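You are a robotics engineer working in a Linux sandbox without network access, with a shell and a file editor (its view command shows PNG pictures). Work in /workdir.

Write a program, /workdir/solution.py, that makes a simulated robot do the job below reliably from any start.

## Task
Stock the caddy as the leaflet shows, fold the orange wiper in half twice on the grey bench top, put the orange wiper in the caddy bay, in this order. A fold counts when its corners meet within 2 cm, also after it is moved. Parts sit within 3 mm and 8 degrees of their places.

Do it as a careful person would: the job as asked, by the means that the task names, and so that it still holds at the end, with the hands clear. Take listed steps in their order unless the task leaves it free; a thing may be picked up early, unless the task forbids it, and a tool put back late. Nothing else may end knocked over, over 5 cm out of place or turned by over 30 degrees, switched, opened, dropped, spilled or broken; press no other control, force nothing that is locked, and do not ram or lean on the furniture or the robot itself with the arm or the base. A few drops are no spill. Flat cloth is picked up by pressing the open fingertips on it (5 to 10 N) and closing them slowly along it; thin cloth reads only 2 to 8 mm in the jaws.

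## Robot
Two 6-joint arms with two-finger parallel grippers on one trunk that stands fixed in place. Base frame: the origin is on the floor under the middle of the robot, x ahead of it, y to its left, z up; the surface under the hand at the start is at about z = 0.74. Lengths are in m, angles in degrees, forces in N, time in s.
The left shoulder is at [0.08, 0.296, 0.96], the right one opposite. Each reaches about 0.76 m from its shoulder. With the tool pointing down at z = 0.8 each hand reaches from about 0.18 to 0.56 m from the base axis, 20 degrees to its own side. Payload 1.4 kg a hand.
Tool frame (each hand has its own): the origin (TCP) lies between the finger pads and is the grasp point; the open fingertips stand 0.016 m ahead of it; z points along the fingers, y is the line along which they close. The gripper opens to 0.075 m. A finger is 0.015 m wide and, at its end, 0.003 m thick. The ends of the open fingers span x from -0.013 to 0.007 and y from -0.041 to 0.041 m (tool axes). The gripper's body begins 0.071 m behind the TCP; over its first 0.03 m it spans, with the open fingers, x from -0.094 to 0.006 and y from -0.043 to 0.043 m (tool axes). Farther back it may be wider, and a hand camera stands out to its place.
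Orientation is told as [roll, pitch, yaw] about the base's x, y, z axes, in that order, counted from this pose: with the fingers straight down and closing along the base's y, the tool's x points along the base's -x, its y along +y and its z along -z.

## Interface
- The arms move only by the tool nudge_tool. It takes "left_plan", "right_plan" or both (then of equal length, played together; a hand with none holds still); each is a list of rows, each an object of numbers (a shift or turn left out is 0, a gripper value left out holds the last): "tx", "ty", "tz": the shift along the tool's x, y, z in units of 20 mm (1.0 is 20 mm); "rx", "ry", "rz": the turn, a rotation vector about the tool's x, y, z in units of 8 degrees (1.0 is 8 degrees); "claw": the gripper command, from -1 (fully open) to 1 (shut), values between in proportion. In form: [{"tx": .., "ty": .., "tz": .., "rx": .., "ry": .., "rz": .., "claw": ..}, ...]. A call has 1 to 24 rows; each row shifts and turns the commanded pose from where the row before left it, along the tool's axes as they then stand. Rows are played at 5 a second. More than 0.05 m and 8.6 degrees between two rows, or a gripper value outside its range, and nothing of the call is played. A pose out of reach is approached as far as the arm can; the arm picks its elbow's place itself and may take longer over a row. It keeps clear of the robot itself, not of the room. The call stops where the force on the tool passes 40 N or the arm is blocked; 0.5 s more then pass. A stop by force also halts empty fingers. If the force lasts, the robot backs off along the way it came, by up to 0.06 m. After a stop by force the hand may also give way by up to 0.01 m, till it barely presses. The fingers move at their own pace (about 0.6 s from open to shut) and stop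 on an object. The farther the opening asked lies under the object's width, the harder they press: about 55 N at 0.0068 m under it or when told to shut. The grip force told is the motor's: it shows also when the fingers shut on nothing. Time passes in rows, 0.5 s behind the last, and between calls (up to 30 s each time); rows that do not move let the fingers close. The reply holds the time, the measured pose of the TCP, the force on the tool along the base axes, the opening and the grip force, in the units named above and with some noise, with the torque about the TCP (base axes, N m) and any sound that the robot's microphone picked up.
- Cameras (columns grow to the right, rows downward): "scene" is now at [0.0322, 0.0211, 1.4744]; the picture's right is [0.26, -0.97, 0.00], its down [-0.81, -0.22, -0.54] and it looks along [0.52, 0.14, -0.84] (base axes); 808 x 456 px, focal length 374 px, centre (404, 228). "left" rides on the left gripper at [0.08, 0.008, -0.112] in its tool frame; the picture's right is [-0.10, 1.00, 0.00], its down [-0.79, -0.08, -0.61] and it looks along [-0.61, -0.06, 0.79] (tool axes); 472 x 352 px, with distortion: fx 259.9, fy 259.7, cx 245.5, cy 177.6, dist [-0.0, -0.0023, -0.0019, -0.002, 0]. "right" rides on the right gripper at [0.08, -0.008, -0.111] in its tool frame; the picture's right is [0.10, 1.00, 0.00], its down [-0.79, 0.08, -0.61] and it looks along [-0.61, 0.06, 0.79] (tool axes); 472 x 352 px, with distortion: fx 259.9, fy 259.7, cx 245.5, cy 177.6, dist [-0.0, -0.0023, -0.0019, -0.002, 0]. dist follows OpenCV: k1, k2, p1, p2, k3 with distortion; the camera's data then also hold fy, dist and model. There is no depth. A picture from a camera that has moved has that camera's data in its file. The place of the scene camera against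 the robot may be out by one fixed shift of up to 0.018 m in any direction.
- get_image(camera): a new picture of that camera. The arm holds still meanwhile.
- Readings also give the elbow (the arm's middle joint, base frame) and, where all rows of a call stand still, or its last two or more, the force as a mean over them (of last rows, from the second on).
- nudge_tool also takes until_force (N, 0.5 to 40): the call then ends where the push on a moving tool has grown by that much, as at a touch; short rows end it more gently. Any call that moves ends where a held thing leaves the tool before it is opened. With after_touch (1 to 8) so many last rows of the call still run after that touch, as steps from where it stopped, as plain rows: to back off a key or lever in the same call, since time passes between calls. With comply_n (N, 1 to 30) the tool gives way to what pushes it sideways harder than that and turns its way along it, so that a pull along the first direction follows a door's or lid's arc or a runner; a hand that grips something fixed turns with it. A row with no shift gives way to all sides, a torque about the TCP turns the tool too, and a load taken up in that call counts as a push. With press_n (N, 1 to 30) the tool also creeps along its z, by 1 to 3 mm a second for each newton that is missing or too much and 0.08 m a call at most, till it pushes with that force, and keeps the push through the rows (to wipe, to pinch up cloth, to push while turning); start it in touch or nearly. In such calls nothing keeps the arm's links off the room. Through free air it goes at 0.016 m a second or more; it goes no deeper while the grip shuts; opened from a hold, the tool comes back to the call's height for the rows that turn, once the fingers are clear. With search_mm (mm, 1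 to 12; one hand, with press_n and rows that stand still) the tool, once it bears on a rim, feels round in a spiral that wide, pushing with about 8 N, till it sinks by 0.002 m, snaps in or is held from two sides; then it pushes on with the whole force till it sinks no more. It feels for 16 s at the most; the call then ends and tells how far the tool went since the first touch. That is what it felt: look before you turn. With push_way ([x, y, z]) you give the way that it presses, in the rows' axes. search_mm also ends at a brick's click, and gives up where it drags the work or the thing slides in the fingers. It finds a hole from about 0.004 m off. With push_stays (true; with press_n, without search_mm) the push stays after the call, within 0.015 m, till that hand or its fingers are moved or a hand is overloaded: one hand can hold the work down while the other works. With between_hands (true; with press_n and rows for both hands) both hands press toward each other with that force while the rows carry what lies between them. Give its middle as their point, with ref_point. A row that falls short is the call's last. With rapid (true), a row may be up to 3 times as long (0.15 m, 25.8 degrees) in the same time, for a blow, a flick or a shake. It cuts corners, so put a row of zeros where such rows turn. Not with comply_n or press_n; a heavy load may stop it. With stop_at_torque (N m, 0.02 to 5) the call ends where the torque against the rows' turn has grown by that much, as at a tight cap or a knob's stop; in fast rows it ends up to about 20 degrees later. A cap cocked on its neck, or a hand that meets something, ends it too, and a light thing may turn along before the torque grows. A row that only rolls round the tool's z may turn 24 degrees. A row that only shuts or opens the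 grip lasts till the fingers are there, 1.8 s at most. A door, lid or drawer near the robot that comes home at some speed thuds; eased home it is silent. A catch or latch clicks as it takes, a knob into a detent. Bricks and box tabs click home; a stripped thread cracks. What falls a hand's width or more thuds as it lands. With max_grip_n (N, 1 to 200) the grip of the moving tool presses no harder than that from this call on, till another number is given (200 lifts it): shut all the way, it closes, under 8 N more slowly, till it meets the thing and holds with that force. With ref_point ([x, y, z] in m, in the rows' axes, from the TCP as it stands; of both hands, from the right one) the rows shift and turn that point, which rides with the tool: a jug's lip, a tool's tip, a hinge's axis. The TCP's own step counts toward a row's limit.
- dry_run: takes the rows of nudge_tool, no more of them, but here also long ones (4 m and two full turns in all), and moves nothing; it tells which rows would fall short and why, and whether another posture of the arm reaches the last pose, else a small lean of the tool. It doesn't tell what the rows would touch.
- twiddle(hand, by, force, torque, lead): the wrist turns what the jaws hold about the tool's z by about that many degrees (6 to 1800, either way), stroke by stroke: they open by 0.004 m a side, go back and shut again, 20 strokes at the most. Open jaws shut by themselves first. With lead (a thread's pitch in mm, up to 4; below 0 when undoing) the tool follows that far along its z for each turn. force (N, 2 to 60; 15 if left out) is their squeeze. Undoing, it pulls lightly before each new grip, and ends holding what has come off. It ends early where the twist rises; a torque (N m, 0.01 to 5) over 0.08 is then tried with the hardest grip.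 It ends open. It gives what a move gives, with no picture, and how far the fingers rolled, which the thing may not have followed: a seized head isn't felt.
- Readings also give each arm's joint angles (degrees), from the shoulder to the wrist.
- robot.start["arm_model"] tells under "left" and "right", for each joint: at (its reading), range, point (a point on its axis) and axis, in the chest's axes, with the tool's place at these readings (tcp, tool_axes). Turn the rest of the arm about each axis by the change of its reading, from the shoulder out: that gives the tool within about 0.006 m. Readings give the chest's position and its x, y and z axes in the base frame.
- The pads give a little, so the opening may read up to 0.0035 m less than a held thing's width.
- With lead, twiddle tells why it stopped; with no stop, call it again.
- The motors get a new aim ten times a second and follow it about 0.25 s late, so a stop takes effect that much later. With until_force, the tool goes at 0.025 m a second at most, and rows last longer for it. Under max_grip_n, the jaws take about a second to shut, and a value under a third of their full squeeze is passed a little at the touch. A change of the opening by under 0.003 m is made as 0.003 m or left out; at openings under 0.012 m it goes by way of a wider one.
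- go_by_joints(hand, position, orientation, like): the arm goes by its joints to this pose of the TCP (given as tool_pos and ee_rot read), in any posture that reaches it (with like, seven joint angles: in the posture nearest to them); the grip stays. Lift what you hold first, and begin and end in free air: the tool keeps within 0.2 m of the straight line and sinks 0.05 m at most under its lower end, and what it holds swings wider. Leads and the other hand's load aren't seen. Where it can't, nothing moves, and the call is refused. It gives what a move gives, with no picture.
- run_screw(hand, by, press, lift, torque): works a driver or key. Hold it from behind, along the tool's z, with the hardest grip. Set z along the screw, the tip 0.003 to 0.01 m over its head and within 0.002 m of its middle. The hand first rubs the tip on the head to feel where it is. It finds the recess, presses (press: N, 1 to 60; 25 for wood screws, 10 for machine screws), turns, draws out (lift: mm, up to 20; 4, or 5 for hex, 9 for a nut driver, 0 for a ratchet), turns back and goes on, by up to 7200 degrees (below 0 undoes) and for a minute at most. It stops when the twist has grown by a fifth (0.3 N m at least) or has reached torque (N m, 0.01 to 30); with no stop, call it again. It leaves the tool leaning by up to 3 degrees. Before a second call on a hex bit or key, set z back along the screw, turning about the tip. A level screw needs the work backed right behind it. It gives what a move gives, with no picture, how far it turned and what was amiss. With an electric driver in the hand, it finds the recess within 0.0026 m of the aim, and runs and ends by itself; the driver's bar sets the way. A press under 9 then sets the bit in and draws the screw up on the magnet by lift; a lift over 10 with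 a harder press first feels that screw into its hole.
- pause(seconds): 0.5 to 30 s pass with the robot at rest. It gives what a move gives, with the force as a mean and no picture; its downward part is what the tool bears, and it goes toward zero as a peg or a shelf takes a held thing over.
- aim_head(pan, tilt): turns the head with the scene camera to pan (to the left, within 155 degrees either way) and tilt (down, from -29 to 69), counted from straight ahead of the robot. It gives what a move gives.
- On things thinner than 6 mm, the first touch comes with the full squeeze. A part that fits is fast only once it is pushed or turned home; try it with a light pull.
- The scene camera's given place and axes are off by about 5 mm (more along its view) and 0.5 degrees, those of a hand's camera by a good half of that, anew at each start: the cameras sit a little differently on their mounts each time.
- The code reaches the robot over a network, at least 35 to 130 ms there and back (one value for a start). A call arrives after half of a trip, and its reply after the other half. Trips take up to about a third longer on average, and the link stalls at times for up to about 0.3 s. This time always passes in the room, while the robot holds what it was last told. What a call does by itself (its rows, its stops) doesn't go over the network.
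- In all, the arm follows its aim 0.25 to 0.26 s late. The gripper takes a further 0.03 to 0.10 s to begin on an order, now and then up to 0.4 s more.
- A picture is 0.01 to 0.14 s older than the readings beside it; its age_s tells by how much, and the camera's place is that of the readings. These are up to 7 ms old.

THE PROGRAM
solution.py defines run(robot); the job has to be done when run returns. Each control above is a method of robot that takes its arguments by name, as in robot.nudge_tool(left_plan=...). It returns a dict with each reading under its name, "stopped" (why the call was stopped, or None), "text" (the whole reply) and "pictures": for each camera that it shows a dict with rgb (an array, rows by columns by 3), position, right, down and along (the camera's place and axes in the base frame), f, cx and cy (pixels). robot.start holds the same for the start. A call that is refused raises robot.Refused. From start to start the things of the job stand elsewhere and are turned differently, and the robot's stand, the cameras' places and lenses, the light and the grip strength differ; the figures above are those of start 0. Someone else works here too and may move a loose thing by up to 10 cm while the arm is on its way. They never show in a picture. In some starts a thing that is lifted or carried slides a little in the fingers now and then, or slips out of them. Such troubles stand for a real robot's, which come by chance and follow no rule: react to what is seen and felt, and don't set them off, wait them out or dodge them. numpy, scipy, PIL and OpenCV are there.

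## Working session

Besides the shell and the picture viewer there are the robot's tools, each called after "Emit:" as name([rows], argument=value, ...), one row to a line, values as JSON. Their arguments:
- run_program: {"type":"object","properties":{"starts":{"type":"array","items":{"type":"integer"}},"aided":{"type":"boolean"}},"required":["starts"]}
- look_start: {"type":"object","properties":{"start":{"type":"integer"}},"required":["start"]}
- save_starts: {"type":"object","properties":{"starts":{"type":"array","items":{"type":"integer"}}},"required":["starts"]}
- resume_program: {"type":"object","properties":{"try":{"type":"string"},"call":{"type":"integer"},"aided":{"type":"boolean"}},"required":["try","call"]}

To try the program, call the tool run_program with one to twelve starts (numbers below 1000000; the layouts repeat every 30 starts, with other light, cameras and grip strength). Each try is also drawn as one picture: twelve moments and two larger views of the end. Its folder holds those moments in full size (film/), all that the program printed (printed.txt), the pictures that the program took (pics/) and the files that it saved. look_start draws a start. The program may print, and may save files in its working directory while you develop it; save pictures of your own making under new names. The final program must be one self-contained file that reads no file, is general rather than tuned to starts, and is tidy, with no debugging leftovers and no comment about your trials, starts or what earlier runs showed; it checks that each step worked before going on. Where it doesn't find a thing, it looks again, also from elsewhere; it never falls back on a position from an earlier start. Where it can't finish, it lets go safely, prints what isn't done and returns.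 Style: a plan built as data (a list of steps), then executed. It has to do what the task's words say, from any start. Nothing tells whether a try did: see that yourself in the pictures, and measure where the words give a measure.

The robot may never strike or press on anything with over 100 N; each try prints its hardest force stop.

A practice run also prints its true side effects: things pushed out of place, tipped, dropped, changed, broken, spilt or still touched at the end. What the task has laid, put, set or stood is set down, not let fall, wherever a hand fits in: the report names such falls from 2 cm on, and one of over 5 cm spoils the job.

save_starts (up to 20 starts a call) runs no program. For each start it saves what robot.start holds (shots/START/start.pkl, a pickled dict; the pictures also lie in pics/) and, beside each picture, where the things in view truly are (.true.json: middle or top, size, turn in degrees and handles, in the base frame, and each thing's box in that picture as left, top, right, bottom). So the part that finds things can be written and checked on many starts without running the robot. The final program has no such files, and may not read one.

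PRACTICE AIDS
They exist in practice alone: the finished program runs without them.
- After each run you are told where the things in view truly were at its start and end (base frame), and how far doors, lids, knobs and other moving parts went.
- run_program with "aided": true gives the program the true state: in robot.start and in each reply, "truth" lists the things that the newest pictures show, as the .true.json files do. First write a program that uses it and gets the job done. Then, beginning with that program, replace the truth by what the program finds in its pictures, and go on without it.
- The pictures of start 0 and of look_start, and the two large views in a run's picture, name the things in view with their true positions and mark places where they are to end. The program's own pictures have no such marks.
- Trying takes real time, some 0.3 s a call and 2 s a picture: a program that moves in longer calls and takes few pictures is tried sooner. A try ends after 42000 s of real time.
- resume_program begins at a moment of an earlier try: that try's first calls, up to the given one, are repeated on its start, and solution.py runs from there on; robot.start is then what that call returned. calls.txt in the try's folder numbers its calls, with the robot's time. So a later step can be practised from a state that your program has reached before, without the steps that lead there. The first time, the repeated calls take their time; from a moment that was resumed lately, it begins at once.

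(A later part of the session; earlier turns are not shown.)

```bash
cd /workdir/dev; cat src/40_room.py; cat SS.sh FF.sh build.py rooms.py
```

```text
# ---------------------------------------------------------------- keeping clear

# Balls along an arm: shares of shoulder, elbow and the two wrist points, and the radius.
ARM_BALLS = np.array([(0, 1 - s, s, 0, 0.045) for s in np.linspace(0, 1.06, 6)] + [(0, 0, 0.3, 0.7, 0.042)])
WRIST_MOTOR = 0.055, 0.03
TRUNK = (-0.3, -0.44, 0.825), (0.166, 0.44, 0.94)
# The leaflet's frame stands in the middle of its lower edge and leans back with it.
LEAFLET_LEAN, LEAFLET_BOX = 35.0, ((0, -0.215, -0.02), (0.3, 0.215, 0.33))
TWEAKS = np.array(list(product(range(-70, 71, 10), range(-70, 71, 10), (-30, 0, 30))), float)


def other(hand):
    return "left" if hand == "right" else "right"


def box_distance(points, low, high):
    outside = np.maximum(np.subtract(low, points), points - high)
    return np.linalg.norm(np.maximum(outside, 0), axis=-1) + np.minimum(outside.max(-1), 0)


def arm_balls(hand, points, axes, opening):
    """Middles and radii of balls that fill hand and arm at these tool points and axes."""
    balls = hand_balls(hand, opening)
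    joints = arm_points(hand, solve_arm(hand, points, axes)[0])
    root, _, first, second = np.moveaxis(joints, -2, 0)
    motor = second + WRIST_MOTOR[0] * unit(np.cross(second - first, np.cross(UP, root - arm_root(hand))))
    middles = [points[..., None, :] + balls[:, :3] @ np.swapaxes(axes, -1, -2), ARM_BALLS[:, :4] @ joints, motor[..., None, :]]
    return np.concatenate(middles, -2), np.r_[balls[:, 3], ARM_BALLS[:, 4], WRIST_MOTOR[1]]


def balls_at(hand, pose, opening=0.04):
    return arm_balls(hand, pose[:3, 3], pose[:3, :3], opening)


def balls_apart(balls, others):
    """The least gap between an arm in many postures and the other one, with the berth that the robot keeps."""
    (middles, radii), (other_middles, other_radii) = balls, others
    berth = np.select([radii > 0.04, radii > 0.025], [0.02, 0.008])
    gaps = (cdist(middles.reshape(-1, 3), other_middles) - other_radii - berth).min(1)
    return (gaps.reshape(middles.shape[:-1]) - radii - berth).min(-1)


@dataclass
class Room:
    """What stands on and around the bench."""

    caddy: np.ndarray
    front: float
    wall: float
    leaflet: np.ndarray
    parts: dict = field(default_factory=dict)

    def distance(self, points, but=None):
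        """How far points are from everything other than the bench top."""
        local = carry(np.linalg.inv(self.caddy), points)
        outer = box_distance(local, np.r_[-CADDY_HALF, 0], np.r_[CADDY_HALF, DECK_Z])
        bay = box_distance(local - BAY_MIDDLE, (-BAY_HALF, -BAY_HALF, 0), (BAY_HALF, BAY_HALF, 2))
        gaps = [np.maximum(outer, -bay), self.wall - points[..., 1], box_distance(points, *TRUNK),
                box_distance(carry(np.linalg.inv(self.leaflet), points), *LEAFLET_BOX)]
        return np.min(gaps + [part.distance(points) for kind, part in self.parts.items() if kind != but], 0)

    def clearance(self, balls, but=None):
        """The least gap that balls leave; the fingers' small ones may come down to the bench."""
        middles, radii = balls
        above = np.where(radii > 0.0075, middles[..., 2] - BENCH_Z, np.inf)
        return (np.minimum(self.distance(middles, but), above) - radii).min(-1)


def crowding(gaps, wanted):
    """A cost that is nothing at the wanted gap and steep toward no gap."""
    return 30 * (np.maximum(wanted - gaps, 0) / wanted) ** 2 + 300 * (gaps < 0.15 * wanted)


def plan_track(room, hand, wishes, others, opening, free_end, berth):
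    """Poses that keep the wished fingertip places, turned as little as reach and clearance need.

    The first wish is where the hand is; others lists the other arm's balls at each wish.
    """
    turns = Rotation.from_rotvec(TWEAKS, degrees=True).as_matrix()
    changes = cdist(TWEAKS, TWEAKS, "sqeuclidean") / 20**2
    sizes = (TWEAKS**2).sum(1) / 35**2
    total, layers = np.where(sizes > 0, np.inf, 0), []
    for wish, beside in zip(wishes[1:], others[1:]):
        axes = turns @ wish[:3, :3]
        points = tip_of(wish) - tip_in(axes)
        fits = in_reach(hand, points, axes, spare=0.012, room=6)
        costs = sizes + 2000 + 5000 * np.maximum(0.012 - solve_arm(hand, points, axes)[1], 0)
        if fits.any():
            balls = arm_balls(hand, points[fits], axes[fits], opening)
            costs[fits] = (sizes[fits] + crowding(room.clearance(balls), 0.02 + berth)
                           + crowding(balls_apart(balls, beside) - 0.01, 0.025 + 2 * berth))
        through = total[:, None] + changes
        layers.append((through.argmin(0), points, axes))
        total = through.min(0) + costs
    choice, track = total.argmin() if free_end else sizes.argmin(), []
    dbg('track', hand, len(wishes), round(total[choice], 1))  #dbg
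    for before, points, axes in reversed(layers):
        track.insert(0, pose_of(points[choice], axes[choice]))
        choice = before[choice]
    return track


def plan_tracks(rig, room, wishes, free_end, jaws, berth):
    """Tracks for one hand or both through equally many wished poses."""
    count = len(next(iter(wishes.values())))
    tracks = {hand: [arm.pose] + list(wishes.get(hand, [arm.pose] * count)) for hand, arm in rig.arms.items()}
    for hand in wishes:
        beside = [balls_at(other(hand), pose) for pose in tracks[other(hand)]]
        widest = max(rig.arms[hand].opening, jaws.get(hand, 0))
        tracks[hand][1:] = plan_track(room, hand, tracks[hand], beside, widest, free_end, berth)
    balls = {hand: [balls_at(hand, pose, rig.arms[hand].opening) for pose in track] for hand, track in tracks.items()}
    for gaps in [list(map(balls_apart, *balls.values()))] + [list(map(room.clearance, balls[hand])) for hand in wishes]:
        if min(gaps) < min(gaps[0] - 0.003, 0.0):
            dbg('gaps', np.round(gaps, 3))  #dbg
            raise Trouble("there is no free way for the arms")
    return {hand: tracks[hand][1:] for hand in wishes}


def follow(rig, room, wishes, free_end=True, **options):
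    """Take hands through wished poses; where the robot refuses a posture, go on with a wider berth."""
    for berth in (0.0, 0.015, 0.03):
        tracks = plan_tracks(rig, room, wishes, free_end, options.get("jaws", {}), berth)
        stopped = rig.move(tracks, **options)
        if stopped != "out of reach":
            break
        done = np.argmin(sum(cdist([tip_of(pose) for pose in way], [tip_of(rig.arms[hand].pose)])
                             for hand, way in wishes.items()))
        wishes = {hand: way[done:] for hand, way in wishes.items()}
    if stopped or max(gap(rig.arms[hand].pose, track[-1])[0] for hand, track in tracks.items()) > 0.045:
        raise Trouble(f"a move was cut short ({stopped or 'out of reach'})")


def heading_for(hand, pose):
    """The tool's heading if it were stood upright, counted from the way that its arm points."""
    x, z = pose[:3, 0], pose[:3, 2]
    radial = heading_of(pose[:3, 3] - arm_root(hand))
    return radial + wrapped(heading_of(-x - x[2] / (1 - z[2]) * (z - UP)) - radial)


def turning(hand, start, end, share):
    """Axes part of the way between two poses, going round by the side that the wrist allows."""
    first, last = heading_for(hand, start), heading_for(hand, end)
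    untwisted = blend(start @ turn_about_z(first), end @ turn_about_z(last), share)
    return (untwisted @ turn_about_z(-first - share * (last - first)))[:3, :3]


def tip_in(axes):
    """The point between the fingertips' rear edges, at the height of their lowest point, from the TCP."""
    return axes @ (FINGER_END + [0.007, 0, 0]) - UP * 0.015 * np.maximum(axes[..., 2:, 0], 0)


def tip_of(pose):
    return pose[:3, 3] + tip_in(pose[:3, :3])


def at_tip(tip, axes):
    return pose_of(tip - tip_in(axes), axes)


def arch(hand, start, end, height, count=8):
    """Wished poses that rise to a height, cross over and come down."""
    first, last = tip_of(start), tip_of(end)
    tops = [at_height(tip, max(tip[2], height)) for tip in (first, last)]
    shares = np.linspace(0, 1, count - 1)
    return [at_tip(tops[0] + share * (tops[1] - tops[0]), turning(hand, start, end, share)) for share in shares] + [end]


def travel(rig, room, goals, height=BENCH_Z + 0.13, **options):
    """Take hands to poses: over an arch of a height, or directly where they are close by."""
    gaps = np.array([gap(rig.arms[hand].pose, goal) for hand, goal in goals.items()])
    close_by = (gaps < (0.06, 50)).all()
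    ways = {hand: arch(hand, rig.arms[hand].pose, goal, 0 if close_by else height, 3 if close_by else 8) for hand, goal in goals.items()}
    follow(rig, room, ways, free_end=False, **options)


#!/bin/bash
# SS.sh N cols scale : one-line digests of the last N runs + montage
cd /workdir/dev; RS=$(ls ../runs | tail -$1)
for R in $RS; do echo == $R; grep -E "TROUB|hem cost|# drawn|closed \[0|Error|# [a-z]*[0-9]* 0|misfit|gaps|(strip|square|stowed) fold1|width${X:+|$X}" ../runs/$R/log.txt | sed 's/np.float64//g; s/array//g; s/\[\([0-9]*\)s c\([0-9]*\) t[0-9.]*\]//; s/\(hem cost [0-9.inf]*\).*/\1/; s/\(# drawn 0\....\).*/\1/; s/closed/c/; s/\(width 0\....\).*/\1/; s/ \+/ /g' | tr '\n' ';' | cut -c1-${C:-1500}; echo; done; python3 sv.py $2 $3 $RS; date
#!/bin/bash
cd /workdir/dev; R=${R:-$(ls ../runs | tail -1)}; grep -E "closed \[0|Error|TROUB|chosen|misfit|Trouble|strip err|fold1 err| off ${X:+|$X}" ../runs/$R/log.txt | sed 's/np.float64//g; s/array//g; s/^\[[0-9]*s \(c[0-9]*\) t[0-9.]*\]/\1/' | cut -c1-${C:-190}; ls ../runs/$R | grep ^v | sed 's/_\(.\).*/\1/; s/v0*//' | tr '\n' ' '; python3 full.py $1 $2 $R:$3; date
#!/usr/bin/env python3
"""build.py [exp.py|dev|final] [start to use when resuming] : solution.py from src/ (+ dbg + experiment); also lib.py for offline use"""
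import sys,glob,os,re,pickle
import numpy as np
os.chdir(os.path.dirname(os.path.abspath(__file__)))
src=''.join(open(f).read() for f in sorted(glob.glob('src/*.py')))
cal=pickle.load(open('calcache.pkl','rb')) if os.path.exists('calcache.pkl') else {}
L=lambda a:np.round(a,6).tolist()
for f in sorted(glob.glob('../runs/*/s*_cal.pkl')):
    c=pickle.load(open(f,'rb'))
    if c.get('sig') and len(c['arms']['left'][0])==12: cal[c['sig']]=dict(start=int(f.split('/')[2].split('start')[1]),caddy=L(c['caddy']),scene=L(c['scene']),arms={h:(L(a),L(b)) for h,(a,b) in c['arms'].items()})
pickle.dump(cal,open('calcache.pkl','wb'))
use=[s for s,c in cal.items() if len(sys.argv)>2 and c['start']==int(sys.argv[2])]
d=open('dbg.py').read()+f'\n_CAL={cal!r}\n_USE={use[0] if use else None}\n'
open('lib.py','w').write(src+'\n'+d+'\n_D.on=False\n')
if len(sys.argv)>1:
    if sys.argv[1]=='final':
        out=''.join(l for l in src.splitlines(True) if not l.rstrip().endswith('#dbg')).rstrip()+'\n'
    else:
        out=src+'\n'+d+'\n'+(open(sys.argv[1]).read() if sys.argv[1]!='dev' else '')+'\n_run=run\ndef run(robot):\n    try: _run(Rec(robot))\n    except Exception:\n        import traceback; dbg(traceback.format_exc()[-900:])\n'
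    compile(out,'solution.py','exec'); open('../solution.py','w').write(out)
from lib import *
import lib,json,glob
def truth(n):
    t={}
    for f in glob.glob(f'../shots/{n}/pics/000_*.true.json'): t.update({x['name']:x for x in json.load(open(f))['things']})
    return t
CX={25:(.348,.055),22:(.398,.055),**dict.fromkeys((1,19,26),(.398,.105)),**dict.fromkeys((2,9,14,15,16,28),(.448,.055)),**dict.fromkeys((4,11,12,13,21),(.448,.105)),0:(.448,.155),20:(.448,.155),5:(.448,.205),7:(.448,.205),**dict.fromkeys((10,17,23,24,27),(.498,.055)),**dict.fromkeys((3,8,18),(.498,.105)),6:(.498,.155),29:(.498,.155)}
def room_of(n,stocked=True):
    t=truth(n); lib._D.truth={k:v for k,v in t.items() if k=='leaflet' or not stocked}
    if 'leaflet' not in t: lib._D.truth['leaflet']=dict(centre=[CX[n][0]+0.295,CX[n][1]-0.1],yaw=-90)
    return dev_room(pose_of([*CX[n],0]))
```

```bash
cd /workdir/dev; ls ../runs | tail -42 | tr '\n' ' '; echo; for r in 057 074 090 091 092; do d=$(ls -d ../runs/${r}_*); echo == $d; grep -E "wiper (#|closed|placed|opened)|closed \[|fold1 err|strip err|touch" $d/log.txt | sed 's/np.float64//g; s/array//g; s/^\[[0-9]*s \(c[0-9]*\) t[0-9.]*\]/\1/' | cut -c1-200 | tail -8; done; ls ../runs/057*
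```

```text
072_start25 073_start25 074_start25 075_start25 076_start25 077_start25 078_start25 079_start25 080_start25 081_start25 082_start25 083_start25 084_start10 084_start15 084_start22 084_start25 084_start5 084_start6 085_start10 085_start15 085_start22 085_start25 085_start5 085_start6 086_start10 086_start15 086_start22 086_start25 086_start5 086_start6 087_start10 088_start10 088_start15 088_start22 088_start25 088_start5 088_start6 089_start10 090_start25 091_start25 092_start25 093_start25 
== ../runs/057_start25
c2 strip fold1 err [0.0154 0.0188] all 0.2927
c7 touch {'left': (([ 1.6,  1.6, -1.2]), ([-0.1,  0.5,  7.5])), 'right': (([-3.1, -1.6, -5.1]), ([ 0.3, -1.4, 17. ]))}
c13 closed [0.0043, 0.0035]
c13 wiper closed [[0.33, -0.145, 0.755], [0.353, -0.153, 0.743], [0.386, -0.418, 0.763], [0.373, -0.433, 0.741]] 0.39 0.774 sides [0.292 0.027 0.268 0.03 ]
== ../runs/074_start25
c25 placed fold1 err [0.0128 0.0022] all 0.2943
c28 wiper opened [[0.595, -0.421, 0.741], [0.605, -0.413, 0.748], [0.329, -0.313, 0.741], [0.329, -0.311, 0.742]] 0.45 0.763 sides [0.288 0.015 0.294 0.002]
c28 opened fold1 err [0.0146 0.0022] all 0.2943
c31 wiper # strip [[0.595, -0.421, 0.741], [0.605, -0.413, 0.748], [0.329, -0.313, 0.741], [0.329, -0.311, 0.742]] 0.48 0.763 sides [0.288 0.015 0.294 0.002]
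c31 # strip fold1 err [0.0146 0.0022] all 0.2943
c39 touch {'left': (([0.3, 1.9, 0.2]), ([-1. ,  2. ,  7.9])), 'right': (([-2.5,  2.3, -1.2]), ([-0.6,  0.7,  4.8]))}
c44 closed [0.0035, 0.0005]
c44 wiper closed [[0.595, -0.42, 0.741], [0.604, -0.413, 0.748], [0.332, -0.301, 0.743], [0.342, -0.309, 0.757]] 0.46 0.765 sides [0.277 0.013 0.294 0.019]
== ../runs/090_start25
c25 placed fold1 err [0.0127 0.0248] all 0.2922
c28 wiper opened [[0.598, -0.416, 0.741], [0.595, -0.405, 0.744], [0.328, -0.302, 0.741], [0.347, -0.319, 0.741]] 0.44 0.763 sides [0.269 0.012 0.286 0.025]
c28 opened fold1 err [0.0118 0.0255] all 0.2931
c31 wiper # strip [[0.598, -0.416, 0.741], [0.595, -0.405, 0.744], [0.328, -0.302, 0.741], [0.347, -0.319, 0.741]] 0.49 0.763 sides [0.269 0.012 0.286 0.025]
c31 # strip fold1 err [0.0118 0.0255] all 0.2931
c31 strip errors (along, out) [([0.598, -0.416], [7.0, 9.0, -3.0]), ([0.347, -0.319], [24.0, 9.0, 0.0])]
c37 wiper # end [[0.598, -0.416, 0.741], [0.595, -0.405, 0.744], [0.328, -0.302, 0.741], [0.347, -0.319, 0.741]] 0.49 0.763 sides [0.269 0.012 0.286 0.025]
c37 # end fold1 err [0.0118 0.0255] all 0.2931
== ../runs/091_start25
c1 wiper # strip [[0.598, -0.416, 0.741], [0.595, -0.405, 0.744], [0.328, -0.302, 0.741], [0.347, -0.319, 0.741]] 0.49 0.763 sides [0.269 0.012 0.286 0.025]
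c1 # strip fold1 err [0.0118 0.0255] all 0.2931
== ../runs/092_start25
c21 touch {'left': (([ 1.9, -0.2,  2.2]), ([-1.3,  0.8,  4.4])), 'right': (([-2.3,  2. , -1.3]), ([-0.7,  2.6,  3.5]))}
c23 wiper placed [[0.5, -0.377, 0.741], [0.504, -0.365, 0.742], [0.254, -0.218, 0.741], [0.267, -0.212, 0.742]] 0.45 0.763 sides [0.286 0.013 0.29  0.014]
c23 placed fold1 err [0.0127 0.0144] all 0.2929
c26 wiper opened [[0.498, -0.377, 0.741], [0.504, -0.365, 0.742], [0.253, -0.215, 0.741], [0.267, -0.211, 0.742]] 0.46 0.762 sides [0.284 0.013 0.292 0.015]
c26 opened fold1 err [0.0135 0.0146] all 0.2937
c29 wiper # strip [[0.497, -0.377, 0.741], [0.504, -0.365, 0.742], [0.253, -0.215, 0.741], [0.267, -0.211, 0.743]] 0.48 0.769 sides [0.284 0.014 0.292 0.015]
c29 # strip fold1 err [0.0139 0.0147] all 0.2929
c29 strip errors (along, out) [([0.497, -0.377], [1.0, 14.0, -1.0]), ([0.267, -0.211], [10.0, -11.0, 2.0])]
calls.txt
film.png
log.txt
moves.txt
printed.txt
s000_cal.pkl
solution.py
v000_scene.pkl
v001_scene.pkl
v002_left.pkl
v003_right.pkl
v004_left.pkl
v005_right.pkl
v006_scene.pkl
v007_left.pkl
v008_right.pkl
```

```bash
cd /workdir/dev; cat full.py; ls ../runs/093_start25 ../runs/076_start25 | tr '\n' ' '; python3 full.py 3 1 093_start25:0,1,2,3,4,5
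```

```text
import sys,glob,pickle,numpy as np,cv2
from lib import *
# full.py cols scale RUN:n,n : whole pictures upright with true corners
cols=int(sys.argv[1]); S=float(sys.argv[2]); ims=[]
for a in sys.argv[3:]:
    R,ns=a.split(':'); fs=sorted(glob.glob(f'../runs/{R}*/v*.pkl'))
    for n in ns.split(','):
        n=max(min(int(n),len(fs)-1),-len(fs)); v=load_view(fs[int(n)]); im=v.rgb; w=v.truth.get('orange wiper'); c=v.project(np.array(w['own_corners'])) if w else []
        if v.cam=='scene':
            m=v.project(np.array(w['centre'])).astype(int); im=cv2.resize(cv2.getRectSubPix(im,(236,176),tuple(map(float,m))),(472,352),interpolation=cv2.INTER_CUBIC); c=(c-m+[118,88])*2
        else: im=im[::-1,::-1]; c=np.array([471,351])-c if w else []
        im=cv2.resize(np.ascontiguousarray(im),None,fx=S,fy=S,interpolation=cv2.INTER_CUBIC); im=np.clip(im*1.2,0,255).astype(np.uint8)[...,::-1].copy(); cv2.putText(im,fs[int(n)].split('/')[-1][:-4],(2,14),0,0.5,(0,255,0))
        for k,p in enumerate(c): cv2.circle(im,tuple(int(x*S) for x in p),2,[(255,0,0),(0,255,0),(255,255,0),(255,0,255)][k],-1)
        ims.append(im)
while len(ims)%cols: ims.append(ims[0]*0)
cv2.imwrite('../view/v.png',np.vstack([np.hstack(ims[i:i+cols]) for i in range(0,len(ims),cols)]))
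../runs/076_start25: calls.txt film.png log.txt moves.txt printed.txt s000_cal.pkl solution.py v000_scene.pkl v001_left.pkl v002_right.pkl v003_left.pkl v004_right.pkl v005_left.pkl v006_right.pkl v007_scene.pkl v008_scene.pkl v009_left.pkl v010_right.pkl v011_scene.pkl v012_left.pkl v013_right.pkl v014_left.pkl v015_right.pkl v016_left.pkl v017_right.pkl v018_scene.pkl  ../runs/093_start25: calls.txt film film.png log.txt moves.txt pics printed.txt s000_cal.pkl solution.py v000_scene.pkl v001_right.pkl v002_left.pkl v003_right.pkl v004_left.pkl v005_right.pkl v006_scene.pkl v007_left.pkl v008_right.pkl v009_scene.pkl v010_left.pkl v011_right.pkl v012_left.pkl v013_right.pkl v014_scene.pkl 
```

View /workdir/view/v.png

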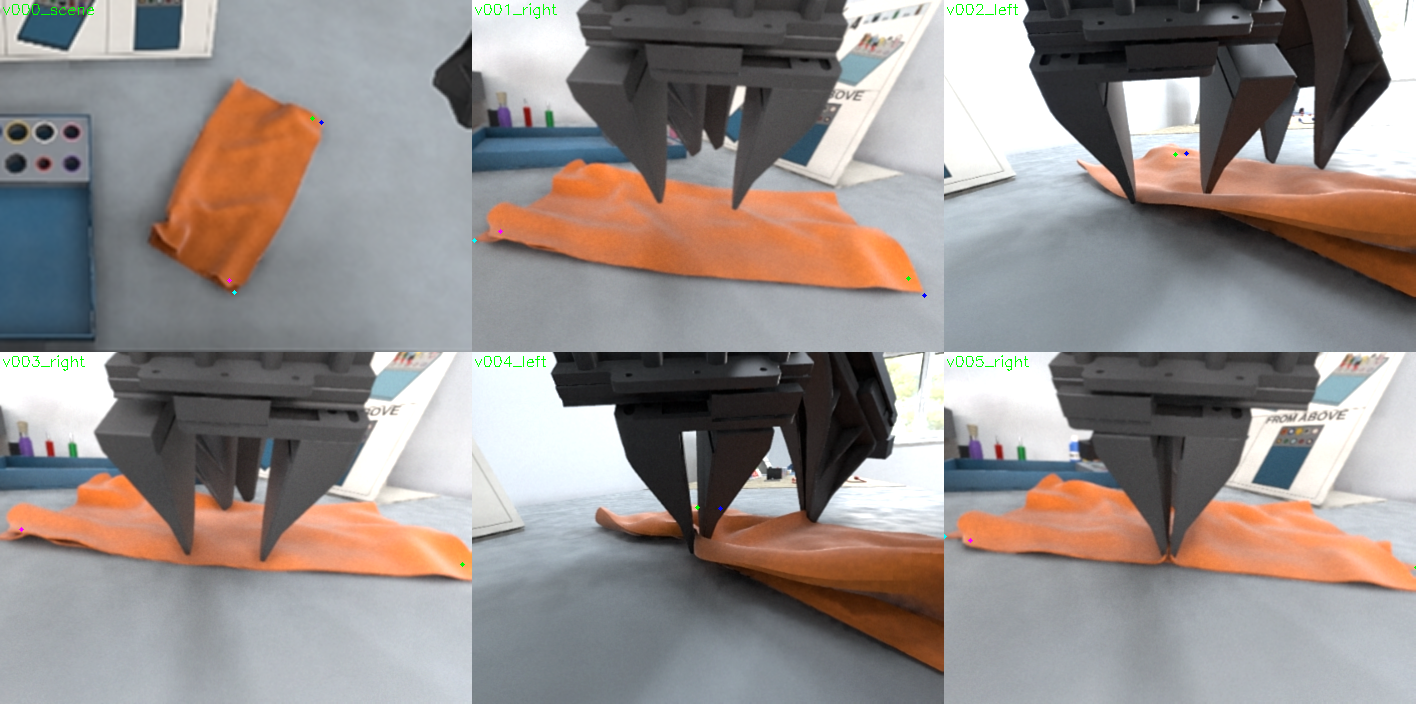

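```bash
cd /workdir/dev; python3 build.py; cat > t_r.py <<'E'
from rooms import *
for n in (25,10,6):
    room=room_of(n); print(n,room.front,working_corner(room))
    y=working_corner(room)[1]
    for x in (0.50,0.52,0.54,0.56,0.58):
        row=[]
        for yy in (y,y+0.02):
          for turn in (0,-15,-30):
            way=level(-90+turn)
            p={'left':[Pinch(np.array([x-0.012,yy-0.031,WIPER_Z]),way,drift=way*0.02)],'right':[Pinch(np.array([x-0.012,yy-0.261,WIPER_Z]),level(90),drift=level(90)*0.02)]}
            h,c=best_holds(room,p); row.append((round(c),h and h['left'].lean))
        print(x,row)
    for x in (0.22,0.24,0.26,0.28):
        p={'left':[Pinch(np.array([x+0.012,y-0.031,WIPER_Z]),level(-90),drift=level(-90)*0.02)],'right':[Pinch(np.array([x+0.012,y-0.261,WIPER_Z]),level(90),drift=level(90)*0.02)]}
        h,c=best_holds(room,p); print('near',x,round(c),h and [k.lean for k in h.values()])
E
python3 t_r.py; for d in ../runs/088_*; do echo == $d; grep -E "wiper # " $d/log.txt | sed 's/np.float64//g; s/array//g; s/^\[[0-9]*s \(c[0-9]*\) t[0-9.]*\]/\1/; s/sides.*//; s/, 0.7[0-9]*\]/]/g' | cut -c1-150 | head -5; done; cat c36.py
```

```text
25 0.15799999999999997 [ 0.275 -0.085  0.742]
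0.5 [(3, 45), (2, 35), (2, 35), (3, 40), (3, 30), (12, 30)]
0.52 [(8, 50), (3, 40), (6, 40), (3, 40), (6, 35), (200, None)]
0.54 [(200, None), (5, 45), (200, None), (3, 45), (4, 40), (200, None)]
0.56 [(200, None), (5, 45), (200, None), (8, 50), (200, None), (200, None)]
0.58 [(200, None), (16, 50), (200, None), (200, None), (200, None), (200, None)]
near 0.22 200 None
near 0.24 200 None
near 0.26 4 [0, -5]
near 0.28 1 [5, 0]
10 0.308 [ 0.323 -0.085  0.742]
0.5 [(3, 45), (2, 35), (2, 35), (3, 40), (1, 30), (1, 30)]
0.52 [(8, 50), (3, 40), (2, 35), (3, 40), (2, 35), (2, 35)]
0.54 [(200, None), (5, 45), (4, 40), (3, 45), (4, 40), (2, 35)]
0.56 [(200, None), (5, 45), (200, None), (8, 50), (200, None), (4, 40)]
0.58 [(200, None), (16, 50), (200, None), (200, None), (200, None), (200, None)]
near 0.22 200 None
near 0.24 200 None
near 0.26 4 [0, -5]
near 0.28 1 [5, 0]
6 0.308 [0.323 0.    0.742]
0.5 [(1, 25), (1, 20), (1, 20), (1, 20), (1, 20), (0, 15)]
0.52 [(2, 30), (1, 25), (1, 25), (1, 25), (1, 20), (1, 20)]
0.54 [(2, 30), (1, 30), (1, 25), (2, 30), (1, 25), (1, 25)]
0.56 [(2, 35), (2, 30), (2, 30), (2, 35), (2, 30), (2, 30)]
0.58 [(3, 40), (2, 35), (2, 35), (2, 35), (2, 35), (2, 30)]
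near 0.22 4 [-20, -20]
near 0.24 1 [-10, -10]
near 0.26 1 [-5, -5]
near 0.28 0 [0, 0]
== ../runs/088_start10
c3 wiper # cycle0 [[0.55, -0.249], [0.5, -0.331], [0.569, -0.22], [0.552, -0.126]] 0.21 0.802 
c54 wiper # cycle1 [[0.588, -0.344], [0.432, -0.269], [0.375, -0.132], [0.618, -0.108]] 0.66 0.771 
c165 wiper # cycle2 [[0.597, -0.143], [0.449, -0.093], [0.409, -0.311], [0.593, -0.33]] 0.63 0.775 
c182 wiper # cycle3 [[0.591, -0.148], [0.443, -0.106], [0.414, -0.293], [0.593, -0.33]] 0.6 0.774 
c209 wiper # cycle4 [[0.595, -0.076], [0.323, -0.103], [0.326, -0.323], [0.608, -0.361]] 0.88 0.767 
== ../runs/088_start15
c3 wiper # cycle0 [[0.526, -0.315], [0.492, -0.413], [0.579, -0.31], [0.567, -0.213]] 0.19 0.818 
c104 wiper # cycle1 [[0.577, -0.316], [0.364, -0.226], [0.442, -0.085], [0.615, -0.078]] 0.49 0.782 
c212 wiper # cycle2 [[0.551, -0.452], [0.364, -0.326], [0.5, -0.098], [0.36, -0.276]] 0.49 0.78 
c278 wiper # cycle3 [[0.361, -0.103], [0.379, -0.381], [0.56, -0.353], [0.551, -0.098]] 0.8 0.76 
c308 wiper # cycle4 [[0.27, -0.095], [0.28, -0.365], [0.568, -0.377], [0.563, -0.09]] 0.93 0.754 
== ../runs/088_start22
c3 wiper # cycle0 [[0.468, -0.284], [0.403, -0.355], [0.501, -0.26], [0.473, -0.17]] 0.19 0.811 
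c202 wiper # cycle1 [[0.362, -0.096], [0.362, -0.367], [0.555, -0.353], [0.545, -0.07]] 0.77 0.767 
c231 wiper # cycle2 [[0.261, -0.098], [0.289, -0.378], [0.556, -0.378], [0.536, -0.089]] 0.92 0.76 
c262 wiper # cycle3 [[0.292, -0.136], [0.281, -0.372], [0.542, -0.409], [0.572, -0.118]] 0.91 0.76 
c268 wiper # cycle4 [[0.292, -0.136], [0.281, -0.372], [0.542, -0.409], [0.572, -0.118]] 0.91 0.76 
== ../runs/088_start25
c3 wiper # cycle0 [[0.375, -0.222], [0.304, -0.263], [0.411, -0.177], [0.425, -0.092]] 0.23 0.811 
c144 wiper # cycle1 [[0.552, -0.105], [0.58, -0.339], [0.387, -0.381], [0.489, -0.134]] 0.64 0.776 
c174 wiper # cycle2 [[0.505, -0.15], [0.541, -0.313], [0.282, -0.376], [0.285, -0.107]] 0.82 0.767 
c204 wiper # cycle3 [[0.508, -0.06], [0.541, -0.315], [0.27, -0.362], [0.298, -0.09]] 0.88 0.762 
c234 wiper # cycle4 [[0.506, -0.086], [0.552, -0.308], [0.283, -0.381], [0.293, -0.096]] 0.87 0.769 
== ../runs/088_start5
c3 wiper # cycle0 [[0.544, -0.053], [0.485, -0.125], [0.559, -0.022], [0.564, 0.069]] 0.24 0.811 
c147 wiper # cycle1 [[0.557, -0.244], [0.399, -0.201], [0.553, -0.243], [0.57, -0.029]] 0.33 0.778 
c190 wiper # cycle2 [[0.285, -0.256], [0.402, -0.182], [0.363, -0.253], [0.391, -0.435]] 0.42 0.784 
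c255 wiper # cycle3 [[0.544, -0.265], [0.397, -0.271], [0.426, -0.002], [0.559, -0.019]] 0.66 0.783 
c284 wiper # cycle4 [[0.554, -0.299], [0.294, -0.247], [0.281, -0.005], [0.571, -0.02]] 0.88 0.769 
== ../runs/088_start6
c3 wiper # cycle0 [[0.59, -0.102], [0.541, -0.19], [0.63, -0.075], [0.63, 0.018]] 0.25 0.805 
c131 wiper # cycle1 [[0.635, -0.245], [0.448, -0.242], [0.656, -0.295], [0.605, -0.052]] 0.39 0.771 
c182 wiper # cycle2 [[0.614, 0.006], [0.626, -0.252], [0.42, -0.272], [0.47, -0.012]] 0.71 0.778 
c210 wiper # cycle3 [[0.571, -0.007], [0.613, -0.26], [0.329, -0.277], [0.333, -0.028]] 0.86 0.771 
c238 wiper # cycle4 [[0.555, 0.015], [0.605, -0.267], [0.32, -0.293], [0.318, -0.042]] 0.85 0.77 
def run(robot):
    rig,caddy=dev_setup(robot); room=dev_room(caddy)
    for n in range(5):
        o=survey(rig,f'cycle{n}')
        if lies_flat(o): break
        try: spread_wiper(rig,room,o,n)
        except Trouble as e: dbg('TROUBLE',e); let_go(rig,room)
    else:
        o=survey(rig,'end')
        if o.area<0.07: return
    fold_first(rig,room,o); park(rig,room); o=survey(rig,'strip'); o.misfit(WIPER_SIDE,HALF_SIDE)
    fold_second(rig,room,o); park(rig,room); o=survey(rig,'square'); o.misfit(HALF_SIDE,HALF_SIDE)
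    stow(rig,room,o); park(rig,room); survey(rig,'stowed')
```

```bash
cd /workdir/dev; cp src/66_folding.py old_66c.py; cat > src/66_folding.py <<'E'
# ---------------------------------------------------------------- folding the wiper

HALF_SIDE = WIPER_SIDE / 2
PLEAT_INSET = 0.013
TAUT = 0.003
# Where held corners pass while folding: how far ahead of their goal, and how high.
DRAWING = (0.11, 0.295), (0.07, 0.26), (0.03, 0.238), (-0.01, 0.215), (-0.05, 0.19), (-0.085, 0.17), (-0.12, 0.14), (-0.15, 0.115), (-0.175, 0.085)
TURNING = (-0.155, 0.108), (-0.13, 0.118), (-0.105, 0.105), (-0.075, 0.08), (-0.045, 0.05)
LANDING = (-0.02, 0.032), (0, 0.018)


@dataclass
class Hem:
    """An edge of the wiper: a corner for each hand, and a point of the cloth behind them."""

    corners: dict
    behind: np.ndarray

    @classmethod
    def toward(cls, outline, heading):
        pair = outline.frame[np.argsort(outline.frame @ level(heading))[2:]]
        return cls(dict(zip(SIDE, pair[np.argsort(pair @ level(-60))])), outline.middle)

    @property
    def middle(self):
        return np.mean(list(self.corners.values()), 0)

    @property
    def width(self):
        return np.linalg.norm(self.corners["right"] - self.corners["left"])

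    @property
    def along(self):
        return (self.corners["right"] - self.corners["left"]) / self.width

    @property
    def inward(self):
        across = np.cross(UP, self.along)
        return across * np.sign(across @ (self.behind - self.middle))

    def moved(self, motion):
        return Hem({hand: carry(motion, corner) for hand, corner in self.corners.items()}, carry(motion, self.behind))

    def pleat(self, hand, turn):
        """The pleat that draws a corner in, turned from along the hem toward the cloth's middle."""
        along = SIDE[hand] * self.along
        way = np.cos(np.radians(turn)) * along + np.sin(np.radians(turn)) * self.inward
        draw = way * PLEAT_OPENING / 2
        return Pinch(self.corners[hand] + PLEAT_INSET * (along + self.inward) + draw, way, drift=draw, cost=((45 - turn) / 15) ** 2)

    def seen_in(self, views, within):
        """The hem with those corners that pictures show, and the hands whose corners these are."""
        seen = {hand: corners_seen(views, corner, SIDE[hand] * self.along + self.inward, within) for hand, corner in self.corners.items()}
        shown = {hand: np.median([corner.point for corner in found], 0) for hand, found in seen.items() if found}
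        dbg('hem', {h: np.round(1e3 * (p - self.corners[h])[:2]) for h, p in shown.items()}, shown)  #dbg
        return Hem({**self.corners, **shown}, self.behind), list(shown)

    def onto(self, hem, hand):
        """The motion that lays a corner on that of another hem, and the edge along it."""
        return taking(self.corners[hand], heading_of(hem.along) - heading_of(self.along), hem.corners[hand])


def hem_toward(outline, heading):
    return Hem.toward(outline, heading)


def fold_first(rig, room, outline):
    """Lift the cloth by its far corners, draw its lower half onto the bench and lay the held corners on the free ones."""
    hem = Hem.toward(outline, 0)
    hem, _ = hem.seen_in([rig.look("scene")], 0.04)
    corner = working_corner(room) + [0.02 + HALF_SIDE, 0.01, 0]
    goal = Hem({"left": corner, "right": corner - hem.width * level(90)}, corner - level(0))
    holds = choose_holds(room, {hand: [hem.pleat(hand, turn) for turn in (45, 30, 15, 0)] for hand in SIDE}, motions=[hem.onto(goal, "left")])
    hover_over(rig, room, holds, 0.05)
    seen, shown = hem.seen_in([rig.look(hand) for hand in SIDE], 0.02)
    holds = close_on(rig, {hand: hold.moved(hem.onto(seen, hand)) for hand, hold in holds.items()})
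    dbg('held', seen.width, shown); W('held')  #dbg

    def holds_on(free):
        ends = {hand: free.middle - side * free.along * min(free.width, seen.width) / 2 + PLY * UP for hand, side in SIDE.items()}
        return {hand: hold.moved(seen.onto(Hem(ends, free.behind), hand)) for hand, hold in holds.items()}

    def pass_through(stations, free, move=lead_wiper, **options):
        ends = holds_on(free)
        tracks = {hand: [end.pinch.at(0) - ahead * free.inward + up * UP for ahead, up in stations] for hand, end in ends.items()}
        move(rig, room, tracks if len(stations) > 1 else {hand: track[0] for hand, track in tracks.items()},
             {hand: end.axes for hand, end in ends.items()}, **options)

    pass_through(DRAWING[:1], goal, carry_wiper)
    rig.take(rig.robot.pause(seconds=2))
    rig.look('scene'); W('hanging')  #dbg
    pass_through(DRAWING[1:], goal)
    goal, shown = goal.seen_in(rig.look_round(), 0.08)
    FE('top'); dbg('width', goal.width, shown)  #dbg
    pass_through(TURNING, goal)
    goal, shown = goal.seen_in(rig.look_round(), 0.03)
    FE('over'); dbg('width', goal.width, shown)  #dbg
    pass_through(LANDING, goal, step=0.015)
    set_down(rig, holds_on(goal))
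E
cat > c41.py <<'E'
def run(robot):
    rig,caddy=dev_setup(robot,park=False); room=dev_room(caddy)
    o=survey(rig,'flat'); fold_first(rig,room,o); park(rig,room); o=survey(rig,'strip'); SE('strip'); o.misfit(WIPER_SIDE,HALF_SIDE)
E
python3 build.py c41.py 25; grep -E "wiper #" ../runs/074_start25/log.txt | head -1 | cut -c1-250
```

```text
[4s c1 t280.3] wiper # flat [[0.274, -0.385, 0.741], [0.548, -0.372, 0.741], [0.534, -0.081, 0.744], [0.257, -0.104, 0.741]] 0.97 0.759 sides [0.282 0.274 0.291 0.278]
```

Emit:
resume_program(try="063_start25", call=154, aided=true)

```text
start 25: the program ran to its end; ended at 336 s after 38 calls; force stops 0; side effects: none; picture: runs/094_start25/film.png
truly, at the start (base frame, m): oil bottle middle [0.507, 0.265, 0.784], turned -85.0 degrees; spirit bottle middle [0.41, 0.229, 0.778], turned -69.0 degrees; grease pot middle [0.462, 0.385, 0.764], turned 4.0 degrees; polish bottle middle [0.58, 0.252, 0.774], turned -128.0 degrees; swab tube middle [0.555, 0.142, 0.78], turned 46.0 degrees; brass brush middle [0.453, 0.217, 0.781], turned -90.0 degrees; go gauge middle [0.301, 0.254, 0.773], turned -85.0 degrees; loupe middle [0.197, 0.29, 0.761], turned 62.0 degrees; no-go gauge middle [0.254, 0.328, 0.773], turned -67.0 degrees; bristle brush middle [0.225, 0.215, 0.781], turned -93.0 degrees; orange wiper middle [0.373, -0.197, 0.763], its own corners [[0.375, -0.222, 0.741], [0.304, -0.263, 0.741], [0.411, -0.177, 0.748], [0.425, -0.092, 0.741]], 23% lying open; grey bench top top [0.498, -0.16, 0.74], turned -90.0 degrees; caddy bay top [0.298, 0.055, 0.744], turned -90.0 degrees; care caddy middle [0.348, 0.055, 0.752], turned -90.0 degrees; leaflet middle [0.707, -0.02, 0.873], turned -88.0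 degrees
truly, at the end (base frame, m): oil bottle middle [0.507, 0.265, 0.784], turned -85.0 degrees; spirit bottle middle [0.41, 0.229, 0.778], turned -69.0 degrees; grease pot middle [0.462, 0.385, 0.764], turned 4.0 degrees; polish bottle middle [0.58, 0.252, 0.774], turned -128.0 degrees; swab tube middle [0.555, 0.142, 0.78], turned 46.0 degrees; brass brush middle [0.453, 0.217, 0.781], turned -90.0 degrees; go gauge middle [0.301, 0.254, 0.773], turned -85.0 degrees; loupe middle [0.197, 0.29, 0.761], turned 62.0 degrees; no-go gauge middle [0.254, 0.328, 0.773], turned -67.0 degrees; bristle brush middle [0.225, 0.215, 0.781], turned -93.0 degrees; orange wiper middle [0.37, -0.219, 0.746], its own corners [[0.401, -0.381, 0.741], [0.377, -0.357, 0.743], [0.447, -0.081, 0.748], [0.459, -0.1, 0.752]], 45% lying open; grey bench top top [0.498, -0.16, 0.74], turned -90.0 degrees; caddy bay top [0.298, 0.055, 0.744], turned -90.0 degrees
```

```bash
cd /workdir/dev; X="width|hem|held|wiper" C=230 ./FF.sh 4 0.8 0,2,3,6,7,8,9,10,11,14,15,16,17,18,19,-1
```

```text
c1 wiper # flat [[0.274, -0.385, 0.741], [0.548, -0.372, 0.741], [0.534, -0.081, 0.744], [0.257, -0.104, 0.741]] 0.97 0.759 sides [0.282 0.274 0.291 0.278]
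c1 # flat fold1 err [0.2743 0.278 ] all 0.4
c2 hem {'left': ([-4., -4.]), 'right': ([ 1., -1.])} {'left': ([ 0.5312, -0.0848,  0.742 ]), 'right': ([ 0.5471, -0.375 ,  0.742 ])}
c2 chosen 3.4 [(-27, 35, ([ 0.5099, -0.1163])), (48, 0, ([ 0.5185, -0.3494]))]
c5 hem {'left': ([3., 1.]), 'right': ([5., 6.])} {'left': ([ 0.5341, -0.0836,  0.742 ]), 'right': ([ 0.5521, -0.3686,  0.742 ])}
c14 closed [0.0019, 0.0024]
c14 wiper closed [[0.272, -0.383, 0.741], [0.527, -0.352, 0.741], [0.53, -0.128, 0.741], [0.258, -0.102, 0.741]] 0.91 0.758 sides [0.281 0.257 0.224 0.273]
c15 held 0.2855769755329385 ['left', 'right']
c15 wiper held [[0.272, -0.383, 0.741], [0.52, -0.341, 0.743], [0.534, -0.115, 0.762], [0.258, -0.102, 0.741]] 0.9 0.778 sides [0.281 0.252 0.227 0.277]
c18 wiper hanging [[0.48, -0.367, 0.787], [0.52, -0.332, 1.026], [0.55, -0.117, 1.032], [0.515, -0.097, 0.776]] 0.14 1.057 sides [0.272 0.245 0.217 0.259]
c22 hem {'right': ([-29., -13.])} {'right': ([ 0.4121, -0.379 ,  0.742 ])}
c22 wiper top [[0.41, -0.375, 0.744], [0.239, -0.333, 0.815], [0.257, -0.12, 0.804], [0.458, -0.102, 0.753]] 0.67 0.84 sides [0.277 0.19  0.214 0.208]
c22 top fold1 err [0.1899 0.2081] all 0.3243
c22 width 0.30499912335519463 ['right']
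c26 hem {'right': ([-5., -2.])} {'right': ([ 0.4068, -0.3806,  0.742 ])}
c26 wiper over [[0.402, -0.378, 0.744], [0.338, -0.329, 0.775], [0.386, -0.122, 0.775], [0.455, -0.105, 0.753]] 0.5 0.81 sides [0.278 0.086 0.212 0.074]
c26 over fold1 err [0.0864 0.0744] all 0.2782
c26 width 0.30708286593876066 ['right']
c32 wiper placed [[0.402, -0.38, 0.741], [0.379, -0.337, 0.743], [0.431, -0.119, 0.743], [0.455, -0.105, 0.753]] 0.44 0.772 sides [0.28  0.049 0.224 0.03 ]
c32 placed fold1 err [0.0488 0.0295] all 0.2803
c35 wiper opened [[0.402, -0.381, 0.741], [0.38, -0.357, 0.744], [0.45, -0.081, 0.745], [0.459, -0.099, 0.752]] 0.46 0.771 sides [0.288 0.033 0.285 0.021]
c35 opened fold1 err [0.0327 0.0213] all 0.3038
c38 wiper # strip [[0.401, -0.381, 0.741], [0.377, -0.357, 0.743], [0.447, -0.081, 0.748], [0.459, -0.1, 0.752]] 0.45 0.771 sides [0.287 0.034 0.285 0.023]
c38 # strip fold1 err [0.034  0.0228] all 0.3036
c38 wiper strip [[0.401, -0.381, 0.741], [0.377, -0.357, 0.743], [0.447, -0.081, 0.748], [0.459, -0.1, 0.752]] 0.45 0.771 sides [0.287 0.034 0.285 0.023]
c38 strip errors (along, out) [([0.401, -0.381], [-18.0, 29.0, -2.0]), ([0.459, -0.1], [-16.0, 16.0, 4.0])]
c38 misfit [0.1382 0.306  0.1536 0.2409] 0.0065 -0.0106 0.0393
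s 1s 2l 3r 4l 5r 6l 7r 8s 9s 10l 11r 12s 13l 14r 15l 16r 17l 18r 19s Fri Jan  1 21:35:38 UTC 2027
```

View /workdir/view/v.png

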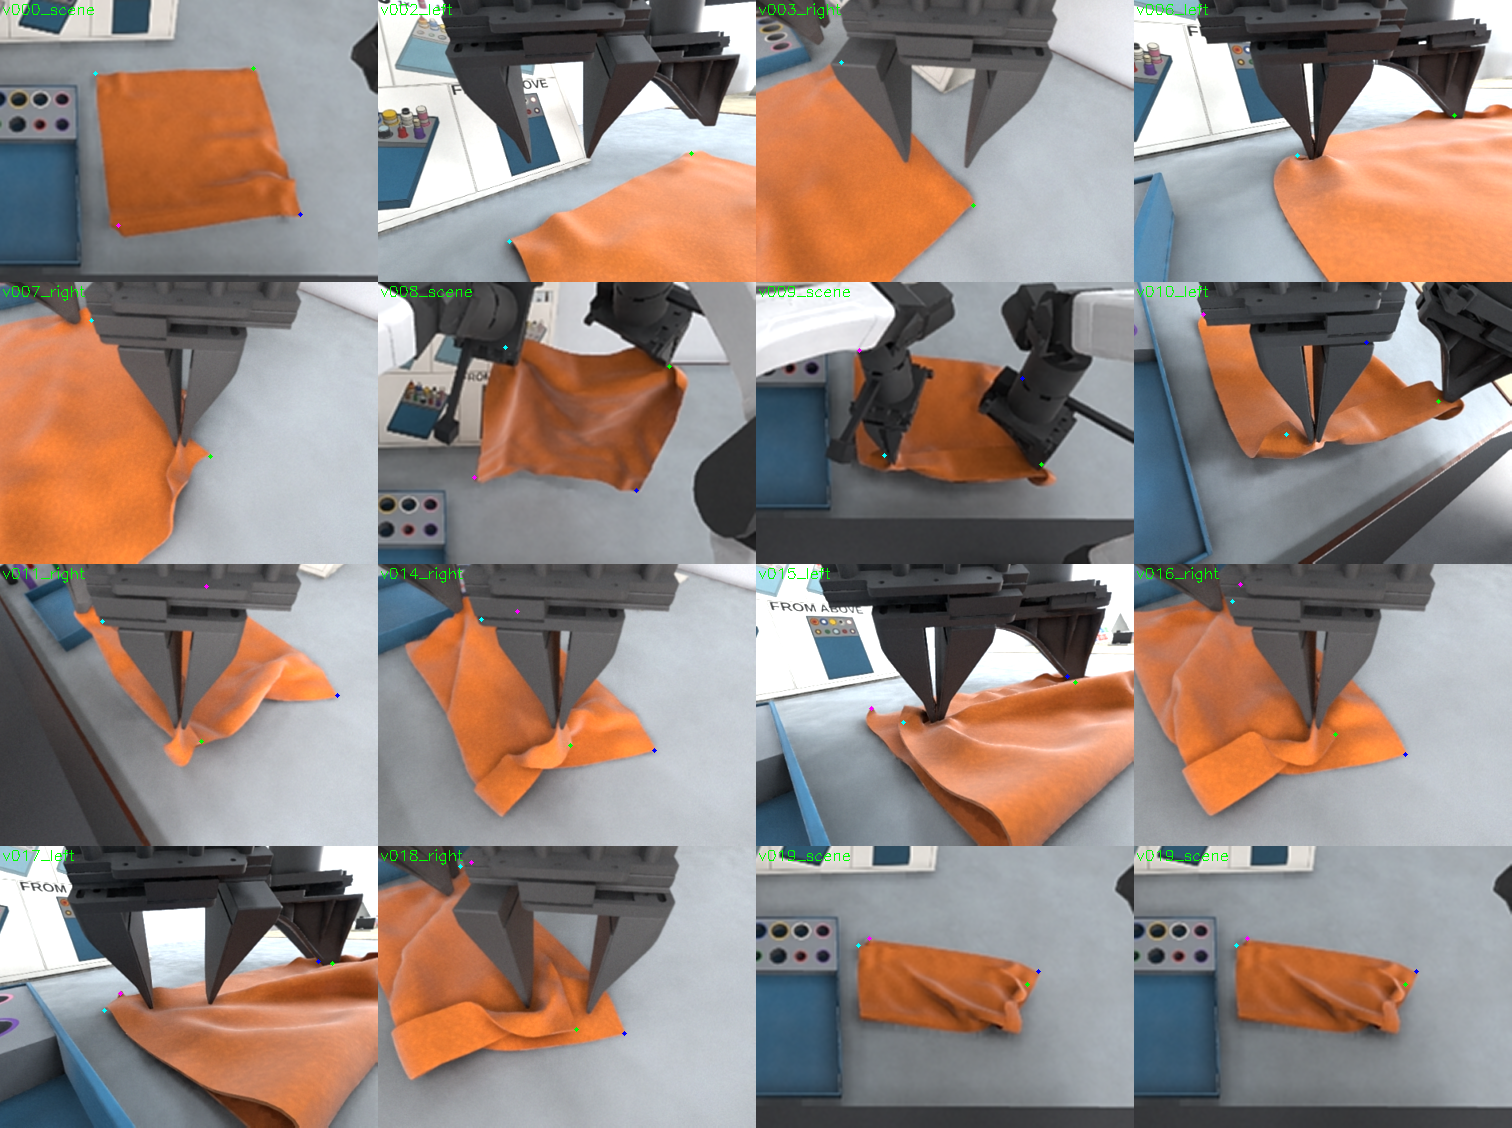

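```bash
cd /workdir/dev; cp src/66_folding.py old_66d.py; cp old_66c.py src/66_folding.py; python3 - <<'E'
import re
p='src/62_handling.py'; s=open(p).read()
s=s.replace('''    least_lean: int = -20

''','''    least_lean: int = -20
    rise: float = 0.0

''')
s=s.replace('''        return at_tip(self.pinch.at(opening), self.axes)
''','''        roll = np.cross(self.pinch.way, UP) * self.pinch.rise / np.clip(opening + 0.003, 0.016, self.pinch.opening)
        return at_tip(self.pinch.at(opening), Rotation.from_rotvec(roll).as_matrix() @ self.axes)
''')
s=s.replace('''    tells which way round the hand has to stand.
''','''    tells which way round the hand has to stand. The second fingertip stands higher than the first by rise.
''')
open(p,'w').write(s)
E
cat > c42.py <<'E'
def edge_gather(point,inward,depth=0.032,out=0.008):
    w=depth+out
    return Pinch(at_height(point+(depth-out)/2*inward,BENCH_Z+0.0015),inward,w,inward*w/2,rise=0.0035)
def run(robot):
    rig,caddy=dev_setup(robot,park=False); room=dev_room(caddy)
    outline=survey(rig,'strip')
    opened, closed = Hem.toward(outline, -105), Hem.toward(outline, 75)
    width = (closed.middle - opened.middle) @ opened.inward
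    pinches = second_pleats(opened.middle + width * opened.inward, opened.middle)
    pinches['right']=[edge_gather(opened.middle,opened.inward)]
    motions = [pose_of(back * opened.along + 2 * PLY * UP) for back in (-0.07, -0.035, 0, 0.035)]
    motion = min(motions, key=lambda motion: best_holds(room, pinches, motions=[motion])[1] + 50 * motion[0, 3])
    holds = choose_holds(room, pinches, motions=[motion])
    hover_over(rig, room, holds, 0.04)
    closer = Outline(rig.look("right"), opened.middle)
    along, inward = ((closer.points[closer.sure] - opened.middle) @ way for way in (opened.along, opened.inward))
    near = (np.abs(along) < 0.06) & (np.abs(inward) < 0.02)
    dbg('edge off', np.median(inward[near]), near.sum())
    holds["right"] = holds["right"].moved(pose_of(np.median(inward[near]) * opened.inward))
    holds = close_on(rig, holds)
    rig.look_round(); W('lifted')
    ends = {hand: hold.moved(motion) for hand, hold in holds.items()}
    way=-opened.along
    end=ends['left']; ahead = end.pinch.way * np.sign(end.pinch.way @ way) * PLEAT_OPENING / 2
    end.pinch = replace(end.pinch, drift=-ahead, place=end.pinch.place+ahead)
    lay_out(rig, room, ends, way, 0.135, 0.015)
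    park(rig,room); o=survey(rig,'square'); o.misfit(HALF_SIDE,HALF_SIDE)
E
python3 build.py c42.py 25
```

```text
(no output)
```

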